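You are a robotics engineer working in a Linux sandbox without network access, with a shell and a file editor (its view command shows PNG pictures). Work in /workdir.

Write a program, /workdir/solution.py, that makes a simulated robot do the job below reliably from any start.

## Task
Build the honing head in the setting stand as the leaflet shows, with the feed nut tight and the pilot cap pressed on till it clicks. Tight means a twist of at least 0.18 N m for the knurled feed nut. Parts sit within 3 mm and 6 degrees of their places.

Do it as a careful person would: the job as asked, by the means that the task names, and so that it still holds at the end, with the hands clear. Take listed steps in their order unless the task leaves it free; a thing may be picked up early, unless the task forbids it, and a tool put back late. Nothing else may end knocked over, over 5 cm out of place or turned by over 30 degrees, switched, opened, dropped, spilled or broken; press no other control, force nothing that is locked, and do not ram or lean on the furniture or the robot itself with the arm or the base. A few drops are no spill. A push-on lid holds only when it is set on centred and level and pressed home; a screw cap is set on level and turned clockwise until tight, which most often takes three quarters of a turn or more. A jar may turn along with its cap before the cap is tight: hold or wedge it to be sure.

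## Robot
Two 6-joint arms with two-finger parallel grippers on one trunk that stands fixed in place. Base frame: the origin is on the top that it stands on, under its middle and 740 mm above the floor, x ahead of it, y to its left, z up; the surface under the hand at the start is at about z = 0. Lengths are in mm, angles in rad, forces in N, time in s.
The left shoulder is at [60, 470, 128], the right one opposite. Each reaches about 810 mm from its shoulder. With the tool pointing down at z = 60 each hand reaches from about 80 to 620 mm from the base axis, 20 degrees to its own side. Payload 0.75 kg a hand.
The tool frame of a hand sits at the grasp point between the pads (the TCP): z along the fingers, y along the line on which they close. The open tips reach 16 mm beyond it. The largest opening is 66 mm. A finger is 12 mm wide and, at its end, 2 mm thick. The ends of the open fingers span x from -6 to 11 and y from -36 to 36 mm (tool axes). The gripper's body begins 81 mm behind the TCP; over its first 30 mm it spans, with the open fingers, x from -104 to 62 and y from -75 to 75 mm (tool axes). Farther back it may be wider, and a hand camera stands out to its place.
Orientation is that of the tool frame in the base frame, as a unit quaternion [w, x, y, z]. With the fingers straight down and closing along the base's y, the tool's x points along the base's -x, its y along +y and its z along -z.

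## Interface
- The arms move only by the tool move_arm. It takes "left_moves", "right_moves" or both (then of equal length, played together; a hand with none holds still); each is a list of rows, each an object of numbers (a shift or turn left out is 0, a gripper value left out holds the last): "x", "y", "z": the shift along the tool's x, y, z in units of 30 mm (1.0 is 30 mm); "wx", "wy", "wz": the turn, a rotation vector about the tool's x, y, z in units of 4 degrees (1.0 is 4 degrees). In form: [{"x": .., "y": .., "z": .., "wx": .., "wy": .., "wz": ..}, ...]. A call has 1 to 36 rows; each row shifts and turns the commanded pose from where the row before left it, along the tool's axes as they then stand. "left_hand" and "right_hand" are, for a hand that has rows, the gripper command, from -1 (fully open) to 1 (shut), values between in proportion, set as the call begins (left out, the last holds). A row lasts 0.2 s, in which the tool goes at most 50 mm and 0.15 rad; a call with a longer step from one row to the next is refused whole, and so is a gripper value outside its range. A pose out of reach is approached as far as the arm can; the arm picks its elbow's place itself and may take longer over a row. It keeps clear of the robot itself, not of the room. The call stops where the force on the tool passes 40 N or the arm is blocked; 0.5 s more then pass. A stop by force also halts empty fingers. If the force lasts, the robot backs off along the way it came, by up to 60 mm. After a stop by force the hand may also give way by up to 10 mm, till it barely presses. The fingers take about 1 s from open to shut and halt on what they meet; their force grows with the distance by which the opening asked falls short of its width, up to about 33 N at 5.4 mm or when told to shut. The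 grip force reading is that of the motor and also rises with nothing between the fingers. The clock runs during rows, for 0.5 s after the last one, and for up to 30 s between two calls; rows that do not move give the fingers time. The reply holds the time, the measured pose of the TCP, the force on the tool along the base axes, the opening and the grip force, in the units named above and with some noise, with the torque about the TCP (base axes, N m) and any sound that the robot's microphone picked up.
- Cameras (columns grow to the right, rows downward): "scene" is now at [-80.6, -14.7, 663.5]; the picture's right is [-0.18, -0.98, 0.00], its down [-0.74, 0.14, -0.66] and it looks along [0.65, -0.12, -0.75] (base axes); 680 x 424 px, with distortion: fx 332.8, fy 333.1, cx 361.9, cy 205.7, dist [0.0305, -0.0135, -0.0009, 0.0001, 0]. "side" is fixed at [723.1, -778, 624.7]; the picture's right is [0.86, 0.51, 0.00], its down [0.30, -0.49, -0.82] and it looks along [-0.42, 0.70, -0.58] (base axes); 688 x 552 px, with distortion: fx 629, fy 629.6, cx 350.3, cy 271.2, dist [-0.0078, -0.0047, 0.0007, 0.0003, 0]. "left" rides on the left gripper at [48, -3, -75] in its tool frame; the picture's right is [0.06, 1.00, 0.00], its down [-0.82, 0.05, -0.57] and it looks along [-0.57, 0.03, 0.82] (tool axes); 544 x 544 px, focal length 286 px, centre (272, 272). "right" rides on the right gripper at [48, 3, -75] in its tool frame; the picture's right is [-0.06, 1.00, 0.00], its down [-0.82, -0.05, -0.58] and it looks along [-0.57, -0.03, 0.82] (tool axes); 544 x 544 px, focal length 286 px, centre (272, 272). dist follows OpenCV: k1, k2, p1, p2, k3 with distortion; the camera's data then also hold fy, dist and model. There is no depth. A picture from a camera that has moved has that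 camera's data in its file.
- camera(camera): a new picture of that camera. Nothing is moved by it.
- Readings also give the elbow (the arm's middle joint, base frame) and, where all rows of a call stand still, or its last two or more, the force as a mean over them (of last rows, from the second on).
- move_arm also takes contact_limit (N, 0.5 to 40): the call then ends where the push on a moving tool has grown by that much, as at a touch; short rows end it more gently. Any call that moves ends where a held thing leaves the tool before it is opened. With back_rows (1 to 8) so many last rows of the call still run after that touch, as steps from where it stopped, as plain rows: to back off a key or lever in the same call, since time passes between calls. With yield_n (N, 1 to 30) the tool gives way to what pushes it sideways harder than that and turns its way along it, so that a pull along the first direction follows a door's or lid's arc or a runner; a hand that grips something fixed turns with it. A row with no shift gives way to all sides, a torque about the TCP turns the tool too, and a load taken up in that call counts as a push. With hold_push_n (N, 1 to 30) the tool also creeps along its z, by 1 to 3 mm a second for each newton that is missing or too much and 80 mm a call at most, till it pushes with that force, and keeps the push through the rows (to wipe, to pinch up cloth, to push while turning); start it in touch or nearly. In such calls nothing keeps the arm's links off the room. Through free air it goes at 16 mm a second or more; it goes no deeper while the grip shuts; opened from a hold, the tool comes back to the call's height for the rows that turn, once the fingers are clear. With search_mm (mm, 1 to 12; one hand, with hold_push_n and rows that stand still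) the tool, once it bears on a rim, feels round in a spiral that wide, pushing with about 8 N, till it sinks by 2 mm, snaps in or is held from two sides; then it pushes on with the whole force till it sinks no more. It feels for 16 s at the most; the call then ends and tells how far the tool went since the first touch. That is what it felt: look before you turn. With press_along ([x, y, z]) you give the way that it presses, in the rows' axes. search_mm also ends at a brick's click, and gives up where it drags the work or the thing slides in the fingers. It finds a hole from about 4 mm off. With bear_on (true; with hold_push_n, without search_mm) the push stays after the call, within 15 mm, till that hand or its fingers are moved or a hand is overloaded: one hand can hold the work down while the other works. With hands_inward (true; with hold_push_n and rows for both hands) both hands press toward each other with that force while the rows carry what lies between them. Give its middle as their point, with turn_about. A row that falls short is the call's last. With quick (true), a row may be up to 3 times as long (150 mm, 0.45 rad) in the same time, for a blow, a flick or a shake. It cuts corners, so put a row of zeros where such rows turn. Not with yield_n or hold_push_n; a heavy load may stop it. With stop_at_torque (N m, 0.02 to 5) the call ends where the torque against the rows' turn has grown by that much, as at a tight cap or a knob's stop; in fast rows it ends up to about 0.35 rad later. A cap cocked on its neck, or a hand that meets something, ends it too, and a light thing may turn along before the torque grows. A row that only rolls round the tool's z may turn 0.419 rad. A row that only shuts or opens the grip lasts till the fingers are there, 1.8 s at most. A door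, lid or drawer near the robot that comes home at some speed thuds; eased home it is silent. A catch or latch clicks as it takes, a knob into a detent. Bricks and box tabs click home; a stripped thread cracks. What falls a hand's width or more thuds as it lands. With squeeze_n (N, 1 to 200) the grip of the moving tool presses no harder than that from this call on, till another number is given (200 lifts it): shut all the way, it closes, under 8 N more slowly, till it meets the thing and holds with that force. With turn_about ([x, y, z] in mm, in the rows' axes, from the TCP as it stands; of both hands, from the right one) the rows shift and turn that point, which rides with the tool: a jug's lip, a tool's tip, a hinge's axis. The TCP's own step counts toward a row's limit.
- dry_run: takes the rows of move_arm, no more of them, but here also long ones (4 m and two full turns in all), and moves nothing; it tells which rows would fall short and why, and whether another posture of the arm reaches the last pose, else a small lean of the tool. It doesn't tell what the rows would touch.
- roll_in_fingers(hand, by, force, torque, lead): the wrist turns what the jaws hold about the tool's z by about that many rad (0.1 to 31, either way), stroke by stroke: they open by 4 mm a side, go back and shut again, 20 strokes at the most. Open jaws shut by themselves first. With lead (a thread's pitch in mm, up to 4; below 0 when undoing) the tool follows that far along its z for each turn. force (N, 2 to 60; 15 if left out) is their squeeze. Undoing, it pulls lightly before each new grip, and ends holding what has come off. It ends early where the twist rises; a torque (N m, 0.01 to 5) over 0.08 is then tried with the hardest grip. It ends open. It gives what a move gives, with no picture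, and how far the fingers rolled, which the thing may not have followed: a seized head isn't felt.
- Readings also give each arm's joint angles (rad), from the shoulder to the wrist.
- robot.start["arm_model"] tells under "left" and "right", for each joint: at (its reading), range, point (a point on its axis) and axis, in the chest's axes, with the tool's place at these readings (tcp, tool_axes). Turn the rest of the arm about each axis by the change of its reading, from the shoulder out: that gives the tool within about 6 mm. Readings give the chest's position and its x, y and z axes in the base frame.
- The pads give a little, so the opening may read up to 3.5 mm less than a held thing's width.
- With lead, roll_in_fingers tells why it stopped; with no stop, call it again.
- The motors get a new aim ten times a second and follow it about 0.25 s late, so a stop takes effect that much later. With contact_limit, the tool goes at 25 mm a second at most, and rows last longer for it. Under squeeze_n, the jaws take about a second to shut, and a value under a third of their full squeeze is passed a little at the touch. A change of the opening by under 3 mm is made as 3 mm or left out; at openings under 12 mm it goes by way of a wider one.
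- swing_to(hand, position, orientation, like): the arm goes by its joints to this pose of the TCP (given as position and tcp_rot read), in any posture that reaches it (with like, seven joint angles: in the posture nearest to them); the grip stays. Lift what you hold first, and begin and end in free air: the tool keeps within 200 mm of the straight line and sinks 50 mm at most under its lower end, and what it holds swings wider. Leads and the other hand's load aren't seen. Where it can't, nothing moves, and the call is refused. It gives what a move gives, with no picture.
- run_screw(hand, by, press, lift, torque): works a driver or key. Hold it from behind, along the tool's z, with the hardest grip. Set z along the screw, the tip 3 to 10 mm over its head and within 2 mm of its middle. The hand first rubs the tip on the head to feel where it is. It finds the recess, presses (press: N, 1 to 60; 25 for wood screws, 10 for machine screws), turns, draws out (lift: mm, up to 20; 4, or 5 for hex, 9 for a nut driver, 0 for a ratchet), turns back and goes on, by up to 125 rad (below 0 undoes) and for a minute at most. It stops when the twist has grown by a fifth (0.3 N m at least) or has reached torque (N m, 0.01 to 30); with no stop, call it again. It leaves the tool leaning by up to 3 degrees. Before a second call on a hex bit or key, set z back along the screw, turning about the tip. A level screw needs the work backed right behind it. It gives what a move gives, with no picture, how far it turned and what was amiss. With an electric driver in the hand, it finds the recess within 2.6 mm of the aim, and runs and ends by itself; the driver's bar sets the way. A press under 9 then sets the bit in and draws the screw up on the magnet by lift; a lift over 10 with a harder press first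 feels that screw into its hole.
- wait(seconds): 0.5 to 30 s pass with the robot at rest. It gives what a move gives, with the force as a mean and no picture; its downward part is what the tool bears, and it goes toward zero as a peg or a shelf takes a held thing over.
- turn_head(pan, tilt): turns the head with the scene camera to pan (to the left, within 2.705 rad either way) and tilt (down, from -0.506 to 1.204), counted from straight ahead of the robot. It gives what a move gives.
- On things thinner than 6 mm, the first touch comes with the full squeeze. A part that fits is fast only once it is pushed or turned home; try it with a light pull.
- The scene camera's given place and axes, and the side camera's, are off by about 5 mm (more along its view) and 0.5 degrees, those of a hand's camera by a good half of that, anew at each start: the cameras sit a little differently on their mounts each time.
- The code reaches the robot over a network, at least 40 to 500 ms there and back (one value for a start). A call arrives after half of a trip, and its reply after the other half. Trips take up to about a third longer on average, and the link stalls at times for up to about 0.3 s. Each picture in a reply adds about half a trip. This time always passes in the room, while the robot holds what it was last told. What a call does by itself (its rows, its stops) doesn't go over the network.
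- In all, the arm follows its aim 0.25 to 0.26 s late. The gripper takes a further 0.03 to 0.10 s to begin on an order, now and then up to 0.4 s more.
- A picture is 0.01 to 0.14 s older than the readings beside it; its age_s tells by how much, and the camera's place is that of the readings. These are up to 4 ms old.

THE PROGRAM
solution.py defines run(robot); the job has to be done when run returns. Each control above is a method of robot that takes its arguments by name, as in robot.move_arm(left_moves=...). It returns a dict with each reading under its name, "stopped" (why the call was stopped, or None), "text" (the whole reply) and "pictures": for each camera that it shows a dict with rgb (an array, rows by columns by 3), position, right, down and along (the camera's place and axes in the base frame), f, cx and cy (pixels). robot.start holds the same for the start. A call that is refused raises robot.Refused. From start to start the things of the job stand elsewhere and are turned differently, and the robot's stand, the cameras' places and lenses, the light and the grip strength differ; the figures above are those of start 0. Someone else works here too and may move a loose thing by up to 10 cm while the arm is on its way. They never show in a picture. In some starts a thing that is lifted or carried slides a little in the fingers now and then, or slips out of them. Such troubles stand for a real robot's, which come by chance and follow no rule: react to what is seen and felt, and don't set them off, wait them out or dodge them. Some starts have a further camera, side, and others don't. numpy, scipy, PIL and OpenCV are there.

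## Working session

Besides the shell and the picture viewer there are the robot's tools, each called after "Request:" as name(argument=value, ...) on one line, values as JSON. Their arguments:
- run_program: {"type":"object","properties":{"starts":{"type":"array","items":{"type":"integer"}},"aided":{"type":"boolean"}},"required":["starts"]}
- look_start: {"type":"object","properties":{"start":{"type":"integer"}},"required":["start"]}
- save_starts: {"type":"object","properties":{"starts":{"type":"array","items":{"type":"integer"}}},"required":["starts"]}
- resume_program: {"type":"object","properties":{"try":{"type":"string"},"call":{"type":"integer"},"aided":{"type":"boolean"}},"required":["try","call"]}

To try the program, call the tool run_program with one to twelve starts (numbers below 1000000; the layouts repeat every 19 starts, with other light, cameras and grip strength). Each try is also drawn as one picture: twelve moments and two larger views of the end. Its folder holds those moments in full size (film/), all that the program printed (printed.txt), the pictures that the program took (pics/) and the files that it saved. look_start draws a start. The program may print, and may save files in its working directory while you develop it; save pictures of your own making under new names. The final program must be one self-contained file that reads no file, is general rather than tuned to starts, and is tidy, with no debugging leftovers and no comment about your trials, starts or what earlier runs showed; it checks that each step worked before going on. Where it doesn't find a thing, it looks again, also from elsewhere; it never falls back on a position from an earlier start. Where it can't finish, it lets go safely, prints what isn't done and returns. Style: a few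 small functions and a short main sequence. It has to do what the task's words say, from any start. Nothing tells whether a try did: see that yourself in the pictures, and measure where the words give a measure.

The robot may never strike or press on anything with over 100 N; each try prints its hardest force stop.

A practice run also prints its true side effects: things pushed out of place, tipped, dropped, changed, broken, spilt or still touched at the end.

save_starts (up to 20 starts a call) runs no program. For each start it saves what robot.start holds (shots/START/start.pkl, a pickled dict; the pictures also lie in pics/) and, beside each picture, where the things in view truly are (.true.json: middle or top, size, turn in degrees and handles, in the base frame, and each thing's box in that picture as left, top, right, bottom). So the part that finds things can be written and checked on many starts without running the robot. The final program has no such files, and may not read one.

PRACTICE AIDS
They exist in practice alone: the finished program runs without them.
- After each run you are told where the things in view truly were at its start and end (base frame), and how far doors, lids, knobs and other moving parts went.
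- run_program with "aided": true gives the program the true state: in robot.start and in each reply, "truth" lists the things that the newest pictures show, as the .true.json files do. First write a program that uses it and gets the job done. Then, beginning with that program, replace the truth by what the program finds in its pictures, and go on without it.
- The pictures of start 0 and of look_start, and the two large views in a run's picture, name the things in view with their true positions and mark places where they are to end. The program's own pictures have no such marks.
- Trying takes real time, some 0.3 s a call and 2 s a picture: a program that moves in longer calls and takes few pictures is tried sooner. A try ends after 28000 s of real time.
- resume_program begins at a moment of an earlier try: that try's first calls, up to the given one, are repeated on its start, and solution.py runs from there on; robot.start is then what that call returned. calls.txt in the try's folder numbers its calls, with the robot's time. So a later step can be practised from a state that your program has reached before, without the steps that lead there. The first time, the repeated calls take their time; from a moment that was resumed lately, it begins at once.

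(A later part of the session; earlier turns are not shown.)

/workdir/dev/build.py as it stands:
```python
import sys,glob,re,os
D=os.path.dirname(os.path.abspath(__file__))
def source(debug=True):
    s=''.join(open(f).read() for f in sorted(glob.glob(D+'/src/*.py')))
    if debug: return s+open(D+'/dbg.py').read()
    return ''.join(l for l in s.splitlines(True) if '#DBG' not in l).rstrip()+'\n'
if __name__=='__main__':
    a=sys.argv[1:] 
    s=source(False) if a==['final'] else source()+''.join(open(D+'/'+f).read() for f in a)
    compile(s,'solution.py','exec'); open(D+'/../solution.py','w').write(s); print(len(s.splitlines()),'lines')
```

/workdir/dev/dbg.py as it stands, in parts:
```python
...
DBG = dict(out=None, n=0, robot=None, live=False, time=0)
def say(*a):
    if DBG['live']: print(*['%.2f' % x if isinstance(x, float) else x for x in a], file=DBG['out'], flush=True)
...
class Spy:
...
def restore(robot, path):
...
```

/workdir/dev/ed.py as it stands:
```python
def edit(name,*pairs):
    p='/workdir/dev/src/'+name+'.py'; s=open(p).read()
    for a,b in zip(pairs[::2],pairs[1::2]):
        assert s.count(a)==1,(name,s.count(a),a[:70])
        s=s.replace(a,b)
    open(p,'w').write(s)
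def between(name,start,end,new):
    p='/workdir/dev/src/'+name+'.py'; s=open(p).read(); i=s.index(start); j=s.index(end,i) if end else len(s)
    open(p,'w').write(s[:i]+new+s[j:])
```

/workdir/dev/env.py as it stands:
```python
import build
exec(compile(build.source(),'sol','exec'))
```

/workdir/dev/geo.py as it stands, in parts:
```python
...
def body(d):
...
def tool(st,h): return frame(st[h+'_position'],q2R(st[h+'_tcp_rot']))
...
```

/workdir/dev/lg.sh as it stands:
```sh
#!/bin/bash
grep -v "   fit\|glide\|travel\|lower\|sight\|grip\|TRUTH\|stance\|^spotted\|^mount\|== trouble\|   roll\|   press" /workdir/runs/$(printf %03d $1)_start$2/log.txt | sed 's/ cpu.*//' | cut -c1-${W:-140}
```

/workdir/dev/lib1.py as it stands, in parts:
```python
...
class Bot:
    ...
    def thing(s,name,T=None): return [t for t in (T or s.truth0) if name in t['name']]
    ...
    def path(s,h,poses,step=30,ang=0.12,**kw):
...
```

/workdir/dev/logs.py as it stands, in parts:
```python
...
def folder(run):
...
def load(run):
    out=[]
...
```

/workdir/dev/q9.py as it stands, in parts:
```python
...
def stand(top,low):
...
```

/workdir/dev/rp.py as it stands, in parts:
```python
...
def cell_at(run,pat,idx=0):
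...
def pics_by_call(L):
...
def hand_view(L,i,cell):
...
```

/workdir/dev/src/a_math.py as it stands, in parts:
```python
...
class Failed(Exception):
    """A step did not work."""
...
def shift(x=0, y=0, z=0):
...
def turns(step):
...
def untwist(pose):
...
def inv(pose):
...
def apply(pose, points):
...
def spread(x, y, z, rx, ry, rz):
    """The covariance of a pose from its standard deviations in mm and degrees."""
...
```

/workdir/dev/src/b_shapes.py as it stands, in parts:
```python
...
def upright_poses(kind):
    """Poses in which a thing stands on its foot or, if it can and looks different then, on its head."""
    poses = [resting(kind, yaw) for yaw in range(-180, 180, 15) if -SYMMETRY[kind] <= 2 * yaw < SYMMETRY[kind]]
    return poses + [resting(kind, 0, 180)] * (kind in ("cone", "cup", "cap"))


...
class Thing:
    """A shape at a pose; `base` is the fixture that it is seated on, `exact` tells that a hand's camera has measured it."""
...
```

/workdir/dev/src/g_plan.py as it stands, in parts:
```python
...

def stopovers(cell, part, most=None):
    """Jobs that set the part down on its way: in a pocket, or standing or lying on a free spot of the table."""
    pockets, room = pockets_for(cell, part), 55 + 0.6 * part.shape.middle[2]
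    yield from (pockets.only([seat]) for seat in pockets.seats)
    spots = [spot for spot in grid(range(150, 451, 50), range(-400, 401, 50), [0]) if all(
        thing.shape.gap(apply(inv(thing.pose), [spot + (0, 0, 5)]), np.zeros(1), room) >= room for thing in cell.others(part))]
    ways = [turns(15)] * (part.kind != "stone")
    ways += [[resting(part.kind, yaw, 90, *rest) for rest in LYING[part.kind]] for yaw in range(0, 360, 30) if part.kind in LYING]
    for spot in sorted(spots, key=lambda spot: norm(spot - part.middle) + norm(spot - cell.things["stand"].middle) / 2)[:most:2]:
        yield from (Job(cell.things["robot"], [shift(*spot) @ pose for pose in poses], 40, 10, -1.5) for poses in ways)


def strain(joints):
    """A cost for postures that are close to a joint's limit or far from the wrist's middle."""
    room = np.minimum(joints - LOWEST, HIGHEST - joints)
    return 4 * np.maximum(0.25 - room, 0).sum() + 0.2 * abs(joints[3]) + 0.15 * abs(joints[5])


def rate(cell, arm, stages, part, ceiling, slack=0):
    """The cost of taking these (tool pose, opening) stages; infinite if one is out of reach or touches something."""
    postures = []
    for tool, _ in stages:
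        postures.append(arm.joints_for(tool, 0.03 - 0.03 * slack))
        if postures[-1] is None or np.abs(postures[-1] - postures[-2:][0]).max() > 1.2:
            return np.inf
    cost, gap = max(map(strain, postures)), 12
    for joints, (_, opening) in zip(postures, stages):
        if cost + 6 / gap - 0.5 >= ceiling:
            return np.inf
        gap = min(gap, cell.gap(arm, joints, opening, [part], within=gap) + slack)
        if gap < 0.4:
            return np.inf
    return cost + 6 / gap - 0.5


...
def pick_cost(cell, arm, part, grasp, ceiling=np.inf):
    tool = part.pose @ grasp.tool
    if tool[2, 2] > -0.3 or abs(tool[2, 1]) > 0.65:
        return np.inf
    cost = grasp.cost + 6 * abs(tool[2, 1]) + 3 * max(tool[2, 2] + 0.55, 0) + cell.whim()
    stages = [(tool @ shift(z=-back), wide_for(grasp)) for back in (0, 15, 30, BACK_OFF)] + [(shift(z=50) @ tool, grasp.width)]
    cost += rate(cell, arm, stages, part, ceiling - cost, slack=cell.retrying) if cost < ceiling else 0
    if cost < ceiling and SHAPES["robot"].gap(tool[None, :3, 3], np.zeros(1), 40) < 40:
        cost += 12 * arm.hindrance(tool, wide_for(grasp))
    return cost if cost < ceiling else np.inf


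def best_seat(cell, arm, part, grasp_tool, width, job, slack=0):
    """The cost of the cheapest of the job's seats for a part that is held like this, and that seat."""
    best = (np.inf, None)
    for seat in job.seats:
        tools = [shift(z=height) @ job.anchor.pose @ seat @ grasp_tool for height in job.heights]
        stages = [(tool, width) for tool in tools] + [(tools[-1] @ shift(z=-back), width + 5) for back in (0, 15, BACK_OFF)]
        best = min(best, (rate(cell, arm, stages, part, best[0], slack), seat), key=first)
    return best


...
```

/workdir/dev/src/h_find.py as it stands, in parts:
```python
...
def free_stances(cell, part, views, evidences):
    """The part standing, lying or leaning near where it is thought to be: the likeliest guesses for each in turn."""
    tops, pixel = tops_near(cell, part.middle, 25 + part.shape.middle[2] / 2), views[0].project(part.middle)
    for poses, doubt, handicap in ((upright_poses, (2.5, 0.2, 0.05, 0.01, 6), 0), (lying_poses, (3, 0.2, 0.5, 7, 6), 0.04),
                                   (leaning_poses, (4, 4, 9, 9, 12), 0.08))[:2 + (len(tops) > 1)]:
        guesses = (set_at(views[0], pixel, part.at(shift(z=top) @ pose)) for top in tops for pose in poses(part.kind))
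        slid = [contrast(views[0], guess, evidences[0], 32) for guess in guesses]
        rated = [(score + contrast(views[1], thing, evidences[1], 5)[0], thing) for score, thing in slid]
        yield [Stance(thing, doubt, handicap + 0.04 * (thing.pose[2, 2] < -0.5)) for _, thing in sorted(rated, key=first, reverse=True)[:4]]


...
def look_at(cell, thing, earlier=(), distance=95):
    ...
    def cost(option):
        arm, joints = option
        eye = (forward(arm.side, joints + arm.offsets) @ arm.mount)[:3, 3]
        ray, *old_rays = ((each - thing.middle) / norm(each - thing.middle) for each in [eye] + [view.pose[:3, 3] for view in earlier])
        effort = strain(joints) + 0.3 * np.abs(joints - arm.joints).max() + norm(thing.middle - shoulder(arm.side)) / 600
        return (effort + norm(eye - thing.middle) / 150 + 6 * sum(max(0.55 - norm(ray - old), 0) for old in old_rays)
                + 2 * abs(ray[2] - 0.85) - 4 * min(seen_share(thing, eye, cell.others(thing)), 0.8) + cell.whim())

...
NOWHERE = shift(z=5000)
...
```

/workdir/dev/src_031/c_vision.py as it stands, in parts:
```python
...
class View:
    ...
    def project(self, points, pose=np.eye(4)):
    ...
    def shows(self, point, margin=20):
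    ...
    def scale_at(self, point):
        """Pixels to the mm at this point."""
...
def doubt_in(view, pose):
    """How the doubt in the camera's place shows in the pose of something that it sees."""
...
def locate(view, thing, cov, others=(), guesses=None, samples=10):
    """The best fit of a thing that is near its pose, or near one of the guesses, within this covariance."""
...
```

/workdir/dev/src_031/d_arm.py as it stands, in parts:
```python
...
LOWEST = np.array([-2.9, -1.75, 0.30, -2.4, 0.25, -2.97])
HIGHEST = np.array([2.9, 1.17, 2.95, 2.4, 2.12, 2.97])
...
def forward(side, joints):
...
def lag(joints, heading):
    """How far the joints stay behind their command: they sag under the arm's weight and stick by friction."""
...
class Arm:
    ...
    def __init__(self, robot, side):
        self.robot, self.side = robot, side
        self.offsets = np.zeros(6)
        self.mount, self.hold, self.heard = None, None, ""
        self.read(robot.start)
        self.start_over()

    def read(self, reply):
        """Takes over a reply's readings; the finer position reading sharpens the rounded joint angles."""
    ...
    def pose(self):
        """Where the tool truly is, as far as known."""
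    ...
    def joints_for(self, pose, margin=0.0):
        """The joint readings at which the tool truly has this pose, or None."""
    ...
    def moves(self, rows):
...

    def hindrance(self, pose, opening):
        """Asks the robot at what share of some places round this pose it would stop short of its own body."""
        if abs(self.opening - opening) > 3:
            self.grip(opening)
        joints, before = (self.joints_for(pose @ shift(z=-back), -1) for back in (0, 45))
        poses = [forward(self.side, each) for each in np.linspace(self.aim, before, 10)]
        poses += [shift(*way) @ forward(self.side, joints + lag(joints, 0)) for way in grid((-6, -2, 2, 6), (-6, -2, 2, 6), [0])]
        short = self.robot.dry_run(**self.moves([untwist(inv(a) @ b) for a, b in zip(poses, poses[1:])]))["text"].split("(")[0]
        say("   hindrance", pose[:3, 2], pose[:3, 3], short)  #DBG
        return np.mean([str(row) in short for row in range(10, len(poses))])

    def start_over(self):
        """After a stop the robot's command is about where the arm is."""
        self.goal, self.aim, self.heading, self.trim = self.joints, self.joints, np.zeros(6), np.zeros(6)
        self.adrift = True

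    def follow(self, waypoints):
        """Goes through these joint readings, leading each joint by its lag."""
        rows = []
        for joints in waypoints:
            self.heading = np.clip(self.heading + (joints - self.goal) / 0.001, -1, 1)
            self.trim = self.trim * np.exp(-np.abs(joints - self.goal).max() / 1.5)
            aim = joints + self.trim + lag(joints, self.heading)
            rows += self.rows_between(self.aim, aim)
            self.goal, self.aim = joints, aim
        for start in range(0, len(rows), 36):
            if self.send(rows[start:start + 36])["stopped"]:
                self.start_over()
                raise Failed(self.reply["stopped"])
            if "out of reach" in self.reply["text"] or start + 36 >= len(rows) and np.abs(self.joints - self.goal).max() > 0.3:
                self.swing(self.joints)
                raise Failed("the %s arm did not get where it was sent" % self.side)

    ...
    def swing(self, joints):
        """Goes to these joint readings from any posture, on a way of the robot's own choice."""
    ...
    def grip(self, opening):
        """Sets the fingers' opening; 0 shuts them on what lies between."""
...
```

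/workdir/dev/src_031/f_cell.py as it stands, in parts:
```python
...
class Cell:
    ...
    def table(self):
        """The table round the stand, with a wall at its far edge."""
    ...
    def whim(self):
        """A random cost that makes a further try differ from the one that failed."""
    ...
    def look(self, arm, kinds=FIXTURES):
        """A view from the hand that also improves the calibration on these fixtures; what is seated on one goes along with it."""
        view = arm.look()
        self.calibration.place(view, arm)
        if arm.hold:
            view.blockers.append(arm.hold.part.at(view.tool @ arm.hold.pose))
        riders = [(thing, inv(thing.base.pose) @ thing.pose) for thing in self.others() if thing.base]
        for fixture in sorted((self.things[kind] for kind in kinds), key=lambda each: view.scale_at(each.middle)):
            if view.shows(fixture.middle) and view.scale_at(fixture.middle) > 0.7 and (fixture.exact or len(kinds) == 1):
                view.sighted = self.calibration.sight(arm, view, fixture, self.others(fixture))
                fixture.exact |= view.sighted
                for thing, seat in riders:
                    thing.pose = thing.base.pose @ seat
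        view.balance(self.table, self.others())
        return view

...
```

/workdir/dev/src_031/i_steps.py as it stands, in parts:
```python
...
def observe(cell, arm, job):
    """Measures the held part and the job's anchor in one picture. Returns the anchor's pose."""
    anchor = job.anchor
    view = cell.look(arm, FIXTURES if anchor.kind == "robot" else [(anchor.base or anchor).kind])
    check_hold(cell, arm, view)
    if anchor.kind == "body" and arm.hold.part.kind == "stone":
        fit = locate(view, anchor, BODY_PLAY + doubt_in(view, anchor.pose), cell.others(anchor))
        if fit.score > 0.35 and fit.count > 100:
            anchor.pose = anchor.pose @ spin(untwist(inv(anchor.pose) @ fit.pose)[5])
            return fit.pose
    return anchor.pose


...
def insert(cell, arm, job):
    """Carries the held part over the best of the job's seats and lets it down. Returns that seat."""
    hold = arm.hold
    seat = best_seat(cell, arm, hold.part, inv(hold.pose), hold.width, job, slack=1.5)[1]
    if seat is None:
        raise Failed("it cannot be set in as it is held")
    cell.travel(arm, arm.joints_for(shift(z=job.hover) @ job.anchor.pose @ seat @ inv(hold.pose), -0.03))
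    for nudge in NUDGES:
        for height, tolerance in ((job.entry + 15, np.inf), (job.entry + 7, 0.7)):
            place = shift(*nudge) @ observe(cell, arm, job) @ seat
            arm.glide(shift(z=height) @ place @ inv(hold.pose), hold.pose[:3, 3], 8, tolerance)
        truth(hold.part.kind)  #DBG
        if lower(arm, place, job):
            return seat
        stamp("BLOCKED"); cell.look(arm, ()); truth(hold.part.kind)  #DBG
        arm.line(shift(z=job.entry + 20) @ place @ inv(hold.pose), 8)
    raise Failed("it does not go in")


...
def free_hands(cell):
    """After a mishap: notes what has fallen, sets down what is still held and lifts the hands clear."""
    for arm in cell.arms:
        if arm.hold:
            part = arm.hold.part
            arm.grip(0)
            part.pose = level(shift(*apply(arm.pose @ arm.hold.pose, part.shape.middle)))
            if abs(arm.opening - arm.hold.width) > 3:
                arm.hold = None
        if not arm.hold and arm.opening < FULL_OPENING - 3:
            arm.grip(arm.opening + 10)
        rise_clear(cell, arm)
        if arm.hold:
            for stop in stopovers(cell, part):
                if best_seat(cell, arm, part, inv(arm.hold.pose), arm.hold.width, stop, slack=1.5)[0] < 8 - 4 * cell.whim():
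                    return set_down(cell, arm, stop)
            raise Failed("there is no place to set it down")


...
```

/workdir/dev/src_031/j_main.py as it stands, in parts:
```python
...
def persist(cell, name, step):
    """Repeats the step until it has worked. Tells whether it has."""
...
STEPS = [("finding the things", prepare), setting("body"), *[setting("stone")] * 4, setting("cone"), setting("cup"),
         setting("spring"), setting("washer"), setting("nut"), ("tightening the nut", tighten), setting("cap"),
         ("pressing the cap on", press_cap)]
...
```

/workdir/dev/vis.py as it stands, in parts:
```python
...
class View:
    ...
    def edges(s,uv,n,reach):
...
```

```bash
cd /workdir/dev; export OMP_NUM_THREADS=1; cat > /tmp/e.py <<'E'
import sys; sys.path.insert(0,'/workdir/dev')
from ed import *
edit('b_shapes', '''    """Poses in which a thing stands on its foot or, if it can and looks different then, on its head."""
''', '''    """Poses in which a thing stands on its foot; the cup may also stand on its lid."""
''', '''(kind in ("cone", "cup", "cap"))''', '''(kind == "cup")''')
edit('h_find', '''handicap + 0.04 * (thing.pose[2, 2] < -0.5))''', '''handicap - 0.05 * (thing.pose[2, 2] < -0.5))''',
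'''    """The part standing, lying or leaning near where it is thought to be: the likeliest guesses for each in turn."""
''', '''    """The part standing, lying or leaning near where it is thought to be: the likeliest guesses for each in turn.

    An upturned cup gets an allowance for its faint inner edges.
    """
''',
'''effort = strain(joints) +''', '''effort = arm.strain(joints) +''')
between('d_arm', '    def hindrance(', '    def start_over(', '''    def strain(self, joints):
        """A cost for postures that are close to a joint's limit, far from the wrist's middle, or like one that went wrong."""
        room = np.minimum(joints - LOWEST, HIGHEST - joints)
        return (4 * np.maximum(0.25 - room, 0).sum() + 0.2 * abs(joints[3]) + 0.15 * abs(joints[5])
                + 2 * sum(np.abs(joints - mishap).max() < 0.25 for mishap in self.mishaps))

    def hindrance(self, pose, opening):
        """Asks the robot at what share of the places round its way to this pose and up from it it would stop short of its own body."""
        if abs(self.opening - opening) > 3:
            self.grip(opening)
        before, *stages = (self.joints_for(each, -1) for each in [pose @ shift(z=-back) for back in (45, 26, 13, 0)] + [shift(z=25) @ pose])
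        ways = [(0, 0, 0)] + [apply(turn, (6, 0, 0)) for turn in turns(60)]
        poses = [forward(self.side, joints) for joints in np.linspace(self.aim, before, 9)]
        poses += [shift(*way) @ forward(self.side, joints + lag(joints, 0)) for joints in stages for way in ways]
        text = self.robot.dry_run(**self.moves([untwist(inv(a) @ b) for a, b in zip(poses, poses[1:])]))["text"]
        short = text.split("(")[0].replace(",", " ").split()
        say("   hindrance", pose[:3, 2], pose[:3, 3], self.joints_for(pose, -1), *[row for row in short if row.isdigit()])  #DBG
        return np.reshape([str(row) in short for row in range(9, len(poses))], (len(stages), -1)).mean(1).max()

''')
edit('d_arm', '''        self.mount, self.hold, self.heard = None, None, ""''', '''        self.mount, self.hold, self.heard, self.mishaps = None, None, "", []''',
'''                self.start_over()
                raise Failed(self.reply["stopped"])''', '''                self.start_over()
                self.mishaps += [self.joints] * ("left the tool" not in self.reply["stopped"])
                raise Failed(self.reply["stopped"])''',
'''                self.swing(self.joints)
                raise''', '''                self.mishaps.append(self.joints)
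                self.swing(self.joints)
                raise''')
between('g_plan', 'def strain(joints):', 'def rate(', '')
edit('g_plan', 'max(map(strain, postures))', 'max(map(arm.strain, postures))',
'np.zeros(1), 40) < 40:', 'np.zeros(1), 75) < 75:',
'''    """The cost of the cheapest of the job's seats for a part that is held like this, and that seat."""
    best = (np.inf, None)
    for seat in job.seats:
''', '''    """The cost of the cheapest of the job's seats for a part that is held like this, and that seat.

    A hand that is nearly level cannot see where it sets the part, so it is planned for only on the bare table.
    """
    best = (np.inf, None)
    for seat in (seat for seat in job.seats if slack or job.anchor.kind == "robot" or (seat @ grasp_tool)[2, 2] < -0.4):
''',
'''def stopovers(cell, part, most=None):
    """Jobs that set the part down on its way: in a pocket, or standing or lying on a free spot of the table."""''',
'''def stopovers(cell, part, most, release=-1.5):
    """Jobs that set the part down on its way: in a pocket, or standing or lying on one of the nearest free spots of the table."""''',
'''for pose in poses], 40, 10, -1.5) for poses in ways)''', '''for pose in poses], 40, 10, release) for poses in ways)''')
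edit('i_steps', '''            for stop in stopovers(cell, part):
''', '''            for stop in (stop for release in (-1.5, 2, 7) for stop in stopovers(cell, part, 16, release)):
''', '''< 8 - 4 * cell.whim():''', '''< 9 - 3 * cell.whim():''',
'''    raise Failed("it does not go in")''', '''    arm.mishaps.append(arm.joints)
    raise Failed("it does not go in")''',
'''    if anchor.kind == "body" and arm.hold.part.kind == "stone":''', '''    if anchor.kind == "body" and (arm.hold.part.kind == "stone" or not view.sighted):''')
edit('f_cell', '''            if view.shows(fixture.middle) and view.scale_at(fixture.middle) > 0.7 and (fixture.exact or len(kinds) == 1):''',
'''            if view.scale_at(fixture.middle) > 0.7 and (len(kinds) == 1 or fixture.exact and view.shows(fixture.middle)):''')
E
python3 /tmp/e.py; grep -n "strain(" src/*; cat > y3.py <<'E'
# sighting a partly visible stand: recorded pictures in which its middle was out of view
from rp import *
import sys
env.DBG['echo']=True
for r,pat in (('31_147','things'),('25_128','things')):
    L=load(r); P=pics_by_call(L); txt=open(folder(r)+'/log.txt').read()
    cell=cell_at(r,pat); stand=cell.things['stand']
    ids=[x[1] for x in L if x[0]=='fit' and x[2][0]=='body']
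    for i in sorted(set(ids)):
        v=hand_view(L,i,cell) if [p for p in P if p[1]==i][0][2]!='scene' else None
        if v is None or v.shows(stand.middle) or v.scale_at(stand.middle)<1.3: continue
        f=[x for x in L if x[0]=='fit' and x[1]==i and x[2][0]=='body'][0]; v.blockers.append(Thing('body',f[6]))
        print(r,i,v.project(stand.middle),v.tool[:3,2]); fit=locate(v,stand,3*(doubt_in(v,stand.pose)+spread(2,2,2,.5,.5,.5)),[],samples=24)
E
python3 y3.py 2>&1 | cut -c1-130 | head -70
```

```text
src/d_arm.py:112:    def strain(self, joints):
src/h_find.py:133:        effort = arm.strain(joints) + 0.3 * np.abs(joints - arm.joints).max() + norm(thing.middle - shoulder(arm.side)) / 600
31_147 17 [ 330.74 -467.14] [-0.49 -0.87 -0.03]
   fit #17 stand 0.00 0 [0. 0. 0.] [0. 0. 0.]
31_147 18 [ 320.77 -362.15] [-0.49 -0.87 -0.01]
   fit #18 stand 0.00 0 [0. 0. 0.] [0. 0. 0.]
31_147 20 [ 340.36 -530.1 ] [-0.5  -0.87 -0.01]
   fit #20 stand 0.00 0 [0. 0. 0.] [0. 0. 0.]
31_147 21 [ 318.53 -606.54] [-0.49 -0.87  0.05]
   fit #21 stand 0.00 0 [0. 0. 0.] [0. 0. 0.]
31_147 23 [ 305.92 -635.14] [-0.48 -0.88  0.05]
   fit #23 stand 0.00 0 [0. 0. 0.] [0. 0. 0.]
31_147 24 [ 278.76 -520.17] [-0.48 -0.88  0.05]
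   fit #24 stand 0.00 0 [0. 0. 0.] [0. 0. 0.]
31_147 26 [ 301.31 -594.94] [-0.49 -0.87  0.08]
   fit #26 stand 0.00 0 [0. 0. 0.] [0. 0. 0.]
31_147 27 [ 351.21 -549.09] [-0.49 -0.87  0.07]
   fit #27 stand 0.00 0 [0. 0. 0.] [0. 0. 0.]
31_147 29 [ 332.01 -557.22] [-0.49 -0.87  0.05]
   fit #29 stand 0.00 0 [0. 0. 0.] [0. 0. 0.]
31_147 30 [ 290.86 -512.54] [-0.48 -0.87  0.05]
   fit #30 stand 0.00 0 [0. 0. 0.] [0. 0. 0.]
31_147 32 [ 325.51 -579.7 ] [-0.49 -0.87  0.07]
   fit #32 stand 0.00 0 [0. 0. 0.] [0. 0. 0.]
31_147 33 [ 335.96 -637.94] [-0.5  -0.86  0.07]
   fit #33 stand 0.00 0 [0. 0. 0.] [0. 0. 0.]
31_147 35 [ 353.22 -655.25] [-0.49 -0.87  0.05]
   fit #35 stand 0.00 0 [0. 0. 0.] [0. 0. 0.]
31_147 36 [ 343.24 -692.53] [-0.49 -0.86  0.11]
   fit #36 stand 0.00 0 [0. 0. 0.] [0. 0. 0.]
31_147 45 [ 283.79 -131.18] [-0.41 -0.78 -0.47]
   fit #45 stand 0.00 0 [0. 0. 0.] [0. 0. 0.]
31_147 46 [289.4  -85.49] [-0.41 -0.78 -0.47]
   fit #46 stand 0.90 46 [-1.22  0.67 -0.01] [-0.23 -0.14  0.2 ]
31_147 47 [270.39  19.62] [-0.4  -0.8  -0.44]
   fit #47 stand 0.66 149 [-1.76  0.23 -0.95] [-0.4  -0.09  0.26]
31_147 53 [271.74 -14.16] [ 0.03 -0.6  -0.8 ]
   fit #53 stand 0.77 87 [-0.94  0.36  0.66] [-0.05  0.09  0.51]
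31_147 59 [ 291.06 -193.02] [ 0.01 -0.7  -0.72]
   fit #59 stand 0.00 0 [0. 0. 0.] [0. 0. 0.]
31_147 60 [ 285.35 -130.23] [ 0.01 -0.66 -0.75]
   fit #60 stand 0.00 0 [0. 0. 0.] [0. 0. 0.]
31_147 74 [276.19 -85.44] [ 0.6   0.02 -0.8 ]
   fit #74 stand 0.77 35 [-1.67  1.66 -0.28] [-0.38  0.03  0.77]
25_128 17 [ 342.41 -201.48] [-0.41 -0.86 -0.3 ]
   fit #17 stand 0.00 0 [0. 0. 0.] [0. 0. 0.]
25_128 18 [ 329.15 -203.58] [-0.4  -0.87 -0.28]
   fit #18 stand 0.00 0 [0. 0. 0.] [0. 0. 0.]
25_128 19 [ 313.75 -113.91] [-0.4  -0.88 -0.25]
   fit #19 stand 0.00 0 [0. 0. 0.] [0. 0. 0.]
25_128 32 [ 308.36 -133.12] [ 0.   -0.7  -0.71]
   fit #32 stand 0.00 0 [0. 0. 0.] [0. 0. 0.]
25_128 34 [ 311.56 -123.55] [-0.01 -0.7  -0.72]
   fit #34 stand 0.00 0 [0. 0. 0.] [0. 0. 0.]
25_128 35 [ 306.52 -140.93] [-0.   -0.71 -0.7 ]
   fit #35 stand 0.00 0 [0. 0. 0.] [0. 0. 0.]
25_128 49 [290.75 -58.77] [ 0.58 -0.01 -0.81]
   fit #49 stand 0.67 60 [-2.02  2.08 -0.69] [-0.18  0.1   0.61]
```

```bash
cd /workdir/dev; cat > x9.py <<'E'

def run(robot):
    import glob
    # (checkpoint, first step, last step, retrying)
    CASES = [('031_start117/cp_359', 7, 9), ('031_start148/cp_265', 8, 9), ('031_start150/cp_455', 8, 9), ('031_start147/cp_025', 1, 2)]
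    path, a, b = min(((glob.glob('/workdir/runs/' + p + '*')[0], a, b) for p, a, b in CASES),
                     key=lambda c: abs(pickle.load(open(c[0], 'rb'))['last']['time'] - robot.start['time']))
    robot = Spy(robot); cell = restore(robot, path)
    for t in cell.things.values():
        if t.pose[2, 3] == 5000: t.pose = NOWHERE
    if 'trouble' in path: free_hands(cell)
    for name, step in STEPS[a:b]:
        if not persist(cell, name, step): break
E
python3 build.py x9.py; OMP_NUM_THREADS=1 timeout 500 python3 u6.py 14 7 2>&1 | cut -c1-330; sed -n '355,361p' ../runs/031_start117/calls.txt | cut -c1-150
```

```text
2018 lines
L14 views sta14 rac52 hol54 sta46 str54 body [14, 1] | bod:l6.2 sto:l1.6 sto:l2.0 sto:l2.4 sto:l2.7 con:r1.8 cup:r2.6 spr:r1.7 was:r6.2 nut:r1.3 cap:r2.2 cpu 24
L7 views sta10 rac53 hol15 sta39 str54 body [67, 15] | bod:r1.3 sto:l1.5 sto:r2.3 sto:l2.9 sto:l1.0>ra sto:r2.4 con:r1.9 cup:r1.6 spr:r1.7 was:r1.5 nut:r3.1 cap:r2.2 cpu 34
355 650.7 s move_arm
356 651.7 s move_arm
357 652.9 s move_arm
358 653.0 s camera
359 659.0 s move_arm
360 660.3 s move_arm
361 661.3 s move_arm
```

Request:
resume_program(try="031_start117", call=359, aided=true)

```text
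start 117: the program ran to its end; ended at 837 s after 131 calls; force stops 0; side effects: none; picture: runs/032_start117/film.png
truly, at the start (base frame, mm): head body middle [315.0, 79.0, 78.0], turned -14.0 degrees; honing stone middle [240.0, 165.0, 37.0], turned 180.0 degrees; honing stone middle [240.0, 115.0, 37.0], turned 180.0 degrees; honing stone middle [240.0, 65.0, 37.0], turned 180.0 degrees; honing stone middle [240.0, 15.0, 37.0], turned 180.0 degrees; expander cone middle [198.0, -90.0, 25.0], turned 9.0 degrees; retaining cup middle [309.0, -52.0, 8.0], turned 174.0 degrees; feed spring middle [185.0, -411.0, 9.0], turned 163.0 degrees; thrust washer middle [350.0, -450.0, 21.0], turned -90.0 degrees; knurled feed nut middle [192.0, -148.0, 7.0], turned 176.0 degrees; pilot cap middle [285.0, -461.0, 9.0], turned 17.0 degrees; leaflet middle [554.0, -249.0, 133.0], turned -91.0 degrees
truly, at the end (base frame, mm): head body middle [270.0, -150.0, 94.0], turned 0.0 degrees; honing stone middle [270.0, -168.0, 79.0], turned -90.0 degrees; honing stone middle [270.0, -133.0, 79.0], turned 90.0 degrees; honing stone middle [287.0, -150.0, 79.0], turned 0.0 degrees; honing stone middle [252.0, -150.0, 79.0], turned -178.0 degrees; expander cone middle [270.0, -151.0, 95.0], turned -7.0 degrees; retaining cup middle [271.0, -151.0, 108.0], turned 163.0 degrees; feed spring middle [271.0, -151.0, 129.0], turned -168.0 degrees; thrust washer middle [350.0, -450.0, 21.0], turned -90.0 degrees; knurled feed nut middle [192.0, -148.0, 7.0], turned 176.0 degrees; pilot cap middle [285.0, -461.0, 9.0], turned 17.0 degrees; leaflet middle [554.0, -249.0, 133.0], turned -91.0 degrees
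```

```bash
cd /workdir/dev; W=200 ./lg.sh 32 117; grep "TRUTH cup\|stance cup" ../runs/032_start117/log.txt | cut -c1-150
```

```text
measured cup 0.94 [ 282.06 -314.13    8.08] [ 0.  0. -1.] None
grasp cup right 14.74 [-0.66  0.38 -0.64] 45 to robot
   confirm 0.61 0.89
== cup picked | call 380 t 715.90
== again | call 394 t 735.00
measured cup 0.76 [ 249.57 -297.13   22.54] [-0.88  0.48  0.01] None
grasp cup right 4.05 [ 0.76 -0.41 -0.51] 45 to body
   confirm 0.70 0.42
== cup picked | call 411 t 761.90
measured cup 0.88 [ 269.74 -156.26  107.65] [ 0. -0.  1.] stand
== setting in the cup | call 424 t 781.20
measured spring 0.93 [ 180.2  -415.6     8.99] [0. 0. 1.] None
   hindrance [-0.26 -0.   -0.97] [ 185.94 -415.6    19.84] [ 0.28 -0.25  2.65  0.19  0.97  0.26] 27
   hindrance [-0.25 -0.07 -0.97] [ 185.75 -414.11   19.84] [ 0.36 -0.24  2.64  0.13  0.98  0.11]
   hindrance [-0.22 -0.13 -0.97] [ 185.17 -412.72   19.84] [ 0.44 -0.24  2.64  0.08  0.98 -0.04]
   hindrance [-0.18 -0.18 -0.97] [ 184.26 -411.53   19.84] [ 0.51 -0.25  2.65  0.02  0.98 -0.19]
   hindrance [-0.13 -0.22 -0.97] [ 183.07 -410.62   19.84] [ 0.59 -0.27  2.67 -0.03  0.97 -0.33] 21 28
   hindrance [-0.25  0.07 -0.97] [ 185.75 -417.08   19.84] [ 0.2  -0.28  2.67  0.24  0.96  0.41] 16 20 27
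   hindrance [-0.5  -0.   -0.87] [ 188.3  -415.6    18.02] [ 0.21 -0.03  2.51  0.22  1.14  0.17]
   hindrance [-0.48 -0.13 -0.87] [ 188.02 -413.5    18.02] [ 0.33 -0.01  2.5   0.15  1.16  0.08]
   hindrance [-0.43 -0.25 -0.87] [ 187.21 -411.55   18.02] [ 0.45 -0.01  2.5   0.07  1.16 -0.02]
   hindrance [-0.35 -0.35 -0.87] [ 185.92 -409.87   18.02] [ 0.57 -0.02  2.51 -0.01  1.15 -0.11]
   hindrance [-0.25 -0.43 -0.87] [ 184.25 -408.58   18.02] [ 0.68 -0.04  2.54 -0.09  1.13 -0.21] 34 35
   hindrance [-0.13 -0.48 -0.87] [ 182.29 -407.77   18.02] [ 0.8  -0.07  2.58 -0.17  1.1  -0.3 ] 21 28 35
   hindrance [-0.43  0.25 -0.87] [ 187.21 -419.65   18.02] [-0.02 -0.08  2.59  0.38  1.09  0.36] 27 28
   hindrance [-0.48  0.13 -0.87] [ 188.02 -417.69   18.02] [ 0.1  -0.05  2.54  0.3   1.12  0.26]
   hindrance [-0.26 -0.   -0.97] [ 185.94 -415.6    19.84] [ 0.28 -0.25  2.65  0.19  0.97  0.26] 27
   hindrance [-0.25 -0.07 -0.97] [ 185.75 -414.11   19.84] [ 0.36 -0.24  2.64  0.13  0.98  0.11]
   hindrance [-0.22 -0.13 -0.97] [ 185.17 -412.72   19.84] [ 0.44 -0.24  2.64  0.08  0.98 -0.04]
   hindrance [-0.18 -0.18 -0.97] [ 184.26 -411.53   19.84] [ 0.51 -0.25  2.65  0.02  0.98 -0.19]
   hindrance [-0.13 -0.22 -0.97] [ 183.07 -410.62   19.84] [ 0.59 -0.27  2.67 -0.03  0.97 -0.33] 21 28
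   hindrance [-0.25  0.07 -0.97] [ 185.75 -417.08   19.84] [ 0.2  -0.28  2.67  0.24  0.96  0.41] 16 20 27
   hindrance [-0.5  -0.   -0.87] [ 188.3  -415.6    18.02] [ 0.21 -0.03  2.51  0.22  1.14  0.17]
   hindrance [-0.48 -0.13 -0.87] [ 188.02 -413.5    18.02] [ 0.33 -0.01  2.5   0.15  1.16  0.08]
   hindrance [-0.43 -0.25 -0.87] [ 187.21 -411.55   18.02] [ 0.45 -0.01  2.5   0.07  1.16 -0.02]
   hindrance [-0.35 -0.35 -0.87] [ 185.92 -409.87   18.02] [ 0.57 -0.02  2.51 -0.01  1.15 -0.11]
   hindrance [-0.25 -0.43 -0.87] [ 184.25 -408.58   18.02] [ 0.68 -0.04  2.54 -0.09  1.13 -0.21] 34 35
   hindrance [-0.13 -0.48 -0.87] [ 182.29 -407.77   18.02] [ 0.8  -0.07  2.58 -0.17  1.1  -0.3 ] 21 28 35
   hindrance [-0.43  0.25 -0.87] [ 187.21 -419.65   18.02] [-0.02 -0.08  2.59  0.38  1.09  0.36] 27 28
   hindrance [-0.48  0.13 -0.87] [ 188.02 -417.69   18.02] [ 0.1  -0.05  2.54  0.3   1.12  0.26]
grasp spring right 3.56 [-0.22 -0.13 -0.97] 16 to body
   confirm 0.76 0.55
== spring picked | call 470 t 815.00
measured spring 0.83 [ 269.5  -156.32  128.4 ] [ 0. -0.  1.] stand
== setting in the spring | call 490 t 837.20
   TRUTH cup [([285.0, -308.0, 8.0], -57.0, 180)]
   stance cup free -0.05 0.94 [0.77 0.59 0.67 0.72] [ 282.06 -314.13    8.08] [ 0.  0. -1.] -180
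   stance cup free 0.00 0.85 [0.7  0.6  0.64 0.73] [ 282.11 -314.03    8.08] [-0. -0.  1.] 0
   TRUTH cup [([285.0, -308.0, 8.0], -57.0, 180)]
   TRUTH cup [([285.0, -308.0, 8.0], -57.0, 180)]
   TRUTH cup [([283.0, -308.0, 60.0], -57.0, 180)]
   TRUTH cup [([251.0, -294.0, 37.0], 59.0, 89)]
   stance cup free 0.00 0.31 [0.21 0.15 0.18 0.45] [ 255.83 -298.89    7.98] [-0.  0.  1.] 0
   stance cup free -0.05 0.30 [0.16 0.15 0.15 0.33] [ 256.29 -304.66    7.99] [ 0. -0. -1.] -180
   stance cup free 0.04 0.76 [0.52 0.59 0.55 0.85] [ 249.57 -297.13   22.54] [-0.88  0.48  0.01] -28
   stance cup free 0.04 0.75 [0.51 0.58 0.54 0.84] [ 249.69 -297.08   22.53] [-0.88  0.47  0.01] -28
   stance cup free 0.04 0.69 [0.54 0.43 0.47 0.86] [ 250.03 -297.58   22.54] [ 0.87 -0.5  -0.  ] -30
   TRUTH cup [([252.0, -292.0, 23.0], 61.0, 90)]
   TRUTH cup [([252.0, -292.0, 23.0], 61.0, 90)]
   TRUTH cup [([252.0, -292.0, 74.0], 61.0, 90)]
   TRUTH cup [([271.0, -149.0, 125.0], 163.0, 1)]
   stance cup seat 0.00 0.88 [0.75 0.71 0.57] [ 269.74 -156.26  107.65] [ 0. -0.  1.] 119
   stance cup seat 0.07 0.85 [0.81 0.76 0.55] [ 269.82 -156.73  109.88] [0.   0.02 1.  ] 119
   TRUTH cup [([271.0, -151.0, 108.0], 163.0, 1)]
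```

Request:
resume_program(try="031_start148", call=265, aided=true)

```text
start 148: the program ran to its end; ended at 614 s after 109 calls; force stops 0; side effects: none; picture: runs/033_start148/film.png
truly, at the start (base frame, mm): head body middle [245.0, -125.0, 78.0], turned 54.0 degrees; honing stone middle [190.0, 265.0, 37.0], turned 180.0 degrees; honing stone middle [190.0, 215.0, 37.0], turned 180.0 degrees; honing stone middle [190.0, 165.0, 37.0], turned 180.0 degrees; honing stone middle [190.0, 115.0, 37.0], turned 180.0 degrees; expander cone middle [152.0, -78.0, 25.0], turned -40.0 degrees; retaining cup middle [525.0, -250.0, 8.0], turned 140.0 degrees; feed spring middle [178.0, -363.0, 9.0], turned 124.0 degrees; thrust washer middle [295.0, -328.0, 9.0], turned -89.0 degrees; knurled feed nut middle [427.0, -193.0, 7.0], turned -93.0 degrees; pilot cap middle [306.0, -149.0, 9.0], turned 71.0 degrees; leaflet middle [457.0, 78.0, 133.0], turned -83.0 degrees
truly, at the end (base frame, mm): head body middle [220.0, -50.0, 94.0], turned 90.0 degrees; honing stone middle [220.0, -67.0, 79.0], turned -90.0 degrees; honing stone middle [238.0, -50.0, 79.0], turned 0.0 degrees; honing stone middle [202.0, -50.0, 79.0], turned 179.0 degrees; honing stone middle [220.0, -32.0, 79.0], turned 89.0 degrees; expander cone middle [220.0, -50.0, 95.0], turned -131.0 degrees; retaining cup middle [220.0, -50.0, 108.0], turned 171.0 degrees; feed spring middle [220.0, -50.0, 129.0], turned 17.0 degrees; thrust washer middle [295.0, -328.0, 9.0], turned -89.0 degrees; knurled feed nut middle [427.0, -193.0, 7.0], turned -93.0 degrees; pilot cap middle [306.0, -149.0, 9.0], turned 71.0 degrees; leaflet middle [457.0, 78.0, 133.0], turned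 -83.0 degrees
```

```bash
cd /workdir/dev; W=200 ./lg.sh 33 148 | awk '/hindrance/{n++; if(n>22) next} {print}'; grep -c hindrance ../runs/033_start148/log.txt
```

```text
measured washer 0.71 [ 299.78 -326.66    8.99] [-0.  0.  1.] None
measured spring 0.78 [ 180.92 -360.76    8.98] [-0. -0.  1.] None
   hindrance [ 0.  0. -1.] [ 183.92 -360.76   20.98] [ 0.73 -0.36  2.71 -0.02  0.8   0.77] 20 21 28
   hindrance [ 0.  0. -1.] [ 180.92 -357.76   20.98] [ 0.75 -0.36  2.71 -0.02  0.8  -0.78] 21
   hindrance [ 0.  0. -1.] [ 180.15 -357.86   20.98] [ 0.76 -0.37  2.71 -0.02  0.8  -1.04] 14 16 20 21 28
   hindrance [ 0.  0. -1.] [ 179.42 -358.16   20.98] [ 0.76 -0.37  2.72 -0.02  0.8  -1.3 ] 14 20 21 28
   hindrance [ 0.  0. -1.] [ 178.8  -358.64   20.98] [ 0.76 -0.37  2.72 -0.02  0.8  -1.56] 21 28
   hindrance [ 0.  0. -1.] [ 178.33 -359.26   20.98] [ 0.76 -0.37  2.72 -0.02  0.8  -1.82] 14 21 22 23 27 28 29 35 36
   hindrance [ 0.  0. -1.] [ 178.03 -359.98   20.98] [ 0.76 -0.38  2.72 -0.02  0.8  -2.09] 13 14 15 16 20 21 22 23 24 25 26 27 28 29 30 34 35 36
   hindrance [ 0.  0. -1.] [ 177.92 -360.76   20.98] [ 0.75 -0.38  2.72 -0.02  0.81 -2.35] 13 14 16 19 20 21 22 23 24 25 26 27 28 29 34 35
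   hindrance [ 0.  0. -1.] [ 180.92 -363.76   20.98] [ 0.73 -0.38  2.72 -0.02  0.8   2.33] 14 15 16 17 20 21 22 23 24 27 28 29 30 31 35 36
   hindrance [ 0.  0. -1.] [ 181.7  -363.65   20.98] [ 0.72 -0.38  2.72 -0.02  0.8   2.07] 13 14 15 16 17 19 20 21 22 23 24 25 26 27 28 29 30 34 35 36
   hindrance [ 0.  0. -1.] [ 182.42 -363.35   20.98] [ 0.72 -0.37  2.72 -0.02  0.8   1.81] 14 20 21 23 27 28 29 30 34 35
   hindrance [ 0.  0. -1.] [ 183.05 -362.88   20.98] [ 0.72 -0.37  2.72 -0.02  0.8   1.54] 28
   hindrance [ 0.  0. -1.] [ 183.52 -362.26   20.98] [ 0.72 -0.37  2.71 -0.02  0.8   1.28] 14 21 22 23 27 28 29 35
   hindrance [ 0.  0. -1.] [ 183.82 -361.53   20.98] [ 0.72 -0.36  2.71 -0.02  0.8   1.02] 14 16 20 21 22 23 27 28 29 30 35
   hindrance [-0.1   0.18 -0.98] [ 180.6  -360.2    21.36] [ 0.49 -0.37  2.73  0.27  0.81 -1.77] 13
   hindrance [-0.15  0.15 -0.98] [ 180.47 -360.3    21.36] [ 0.5  -0.33  2.7   0.25  0.85 -2.01] 21 28
   hindrance [-0.18  0.1  -0.98] [ 180.36 -360.43   21.36] [ 0.52 -0.29  2.67  0.22  0.89 -2.22] 21 28 29 35
   hindrance [-0.2   0.05 -0.98] [ 180.3  -360.59   21.36] [ 0.56 -0.26  2.64  0.18  0.92 -2.41] 21 27 28
   hindrance [-0.21  0.   -0.98] [ 180.28 -360.76   21.36] [ 0.6  -0.24  2.62  0.13  0.94 -2.6 ]
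   hindrance [-0.05 -0.2  -0.98] [ 180.76 -361.38   21.36] [ 0.85 -0.23  2.61 -0.13  0.95  2.8 ]
   hindrance [ 0.   -0.21 -0.98] [ 180.92 -361.4    21.36] [ 0.9  -0.25  2.63 -0.18  0.93  2.61]
   hindrance [ 0.05 -0.2  -0.98] [ 181.09 -361.38   21.36] [ 0.94 -0.27  2.65 -0.22  0.91  2.42] 28
grasp spring right 2.88 [-0.21  0.   -0.98] 16 to body
   confirm 0.63 0.65
== spring picked | call 354 t 584.10
   SLIPPED [-0.41  0.02 -0.84 -0.07  3.74  0.01] 0.42 0.52
measured spring 0.69 [222.46 -47.85 128.5 ] [0. 0. 1.] stand
== setting in the spring | call 374 t 612.90
70
```

```bash
cd /workdir/dev; python3 - <<'E'
import ast,re,build,collections
s=build.source(False); t=ast.parse(s)
words=collections.Counter(re.findall(r'[A-Za-z_]\w*',re.sub(r'""".*?"""','',s,flags=re.S)))
for n in ast.walk(t):
    names=[]
    if isinstance(n,(ast.FunctionDef,ast.ClassDef)): names=[n.name]
    if isinstance(n,ast.Name) and isinstance(n.ctx,ast.Store): names=[n.id]
    if isinstance(n,ast.Attribute) and isinstance(n.ctx,ast.Store): names=[n.attr]
    for x in names:
        if words[x]<2: print('unused',x,n.lineno)
for f in ast.walk(t):
    if isinstance(f,ast.FunctionDef):
        used={n.id for n in ast.walk(f) if isinstance(n,ast.Name) and isinstance(n.ctx,ast.Load)}
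        for a in f.args.args:
            if a.arg not in used and a.arg!='self': print('arg',f.name,a.arg)
        for n in ast.walk(f):
            if isinstance(n,ast.Name) and isinstance(n.ctx,ast.Store) and n.id not in used and n.id!='_': print('local',f.name,n.id)
        if f.end_lineno-f.lineno>28: print('long',f.name,f.end_lineno-f.lineno)
L=s.splitlines(); print(len(L),'lines; >130:',[(i+1,len(l)) for i,l in enumerate(L) if len(l)>132])
print(sum(isinstance(n,ast.FunctionDef) for n in ast.walk(t)))
E
```

```text
unused run 1900
long tighten 38
long sight 31
1906 lines; >130: [(310, 133), (427, 133), (722, 135), (734, 137), (747, 135), (750, 140), (1085, 143), (1092, 138), (1131, 135), (1247, 141), (1385, 163), (1396, 135), (1408, 134), (1431, 140), (1459, 135), (1541, 142), (1544, 135), (1615, 137), (1629, 134), (1630, 139), (1845, 134)]
203
```

```bash
cd /workdir/dev; awk 'length>130 && !/#DBG/ {print FILENAME":"FNR": "$0}' src/*.py
```

```text
src/b_shapes.py:210:     wall = [(19.9, -8.2, 0), (19.9, 8.2, 0)] + [(22.5 * np.cos(a), 22.5 * np.sin(a), 0.8) for a in np.linspace(-22.5, 22.5, 4) * DEG]
src/b_shapes.py:327:             keep = keep[~other.shape.hides(apply(back @ self.pose, points[keep]), apply(back, eye), -0.12 if other is self else 0.7)]
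src/d_arm.py:94:         if joints is not None and (joints - self.offsets > LOWEST + margin).all() and (joints - self.offsets < HIGHEST - margin).all():
src/d_arm.py:106:         return {self.side + "_moves": [dict(zip(("x", "y", "z", "wx", "wy", "wz"), map(float, np.r_[row[:3] / 30, row[3:] / (4 * DEG)])))
src/d_arm.py:119:         """Asks the robot at what share of the places round its way to this pose and up from it it would stop short of its own body."""
src/d_arm.py:122:         before, *stages = (self.joints_for(each, -1) for each in [pose @ shift(z=-back) for back in (45, 26, 13, 0)] + [shift(z=25) @ pose])
src/f_cell.py:120:                 joints = max(options, key=lambda each: min([norm((each - old) * (2, 2, 2, 1.5, 1.5, 0.7)) for old in used] + [1.6])
src/g_plan.py:20:     """Grasps across the axis at this height, with the finger tips `depth` beyond it; where room is short, with the hand kept back a little."""
src/g_plan.py:27:     """Grasps for a part that lies, with the hand either way round; no corner of the finger tips goes more than `room` below the point."""
src/g_plan.py:66:         return self.only([seat for seat in self.seats if all(norm(apply(self.anchor.pose, seat[:3, 3]) - foot) > 6 for foot in taken)])
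src/g_plan.py:182:         return min(best_grasp(cell, part, job_for(cell, part))[0], best_grasp(cell, part, pockets_for(cell, part))[0] + 30, 100) - pose[2, 2]
src/h0_colour.py:19:         return np.exp(-0.5 * (np.angle(tint * np.exp(-1j * hue * DEG)) / (width * DEG)) ** 2) * ramp(np.abs(tint), least, 2 * least)
src/h0_colour.py:39:     """Slides the thing by up to `within` mm to where it suits the evidence and the edges best. Returns the score and the thing."""
src/h_find.py:56:         return self.job and self.thing.pose[2, 3] < self.seat[2, 3] + 3 and self.thing.pose[2, 2] > np.cos(10 * DEG if self.job.anchor.kind == "rack" else 6 * DEG)
src/h_find.py:67:     return min((thing.shape.gap(apply(inv(thing.pose), points), np.zeros(len(points))) for thing in things if thing.exact), default=30)
src/h_find.py:79:                   and (np.abs(apply(inv(cell.things[kind].pose), point) - hull.mean(0)) - np.ptp(hull, axis=0) / 2)[:2].max() < reach}
src/h_find.py:102:         yield [Stance(thing, doubt, handicap - 0.05 * (thing.pose[2, 2] < -0.5)) for _, thing in sorted(rated, key=first, reverse=True)[:4]]
src/h_find.py:132:         ray, *old_rays = ((each - thing.middle) / norm(each - thing.middle) for each in [eye] + [view.pose[:3, 3] for view in earlier])
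src/h_find.py:215:         if part.pose is NOWHERE or part.kind in LEAST_SCORE and not part.base and seen_share(part, view.pose[:3, 3], cell.others(part)) > 0.6:
src/h_find.py:218:                 if score > max(contrast(view, part, evidence, 8)[0] + 0.2, 0.5) and norm(thing.middle - part.middle) > 25 * part.exact:
src/i_steps.py:33:     fits += [locate(view, part.at(start @ shift(z=slide)), loose, others) for slide in SLIDES[:None if part.shape.middle[2] > 20 else 1]]
src/i_steps.py:48:     colour = colour_match([(view, part.at(fit.pose), evidence_for(view, part.kind, cell.others(part)))], cell.others(part), part.base)
src/i_steps.py:50:     if fit.score < LEAST_SCORE[part.kind] or colour < 0.15 or norm(apply(fit.pose - part.pose + np.eye(4), grasp.point) - grasp.point) > 7:
src/i_steps.py:272:         while "snap" not in arm.heard and arm.push < 30 and start[2, 3] - arm.target[2, 3] < 50 and start[2, 3] - arm.pose[2, 3] < 13:
```

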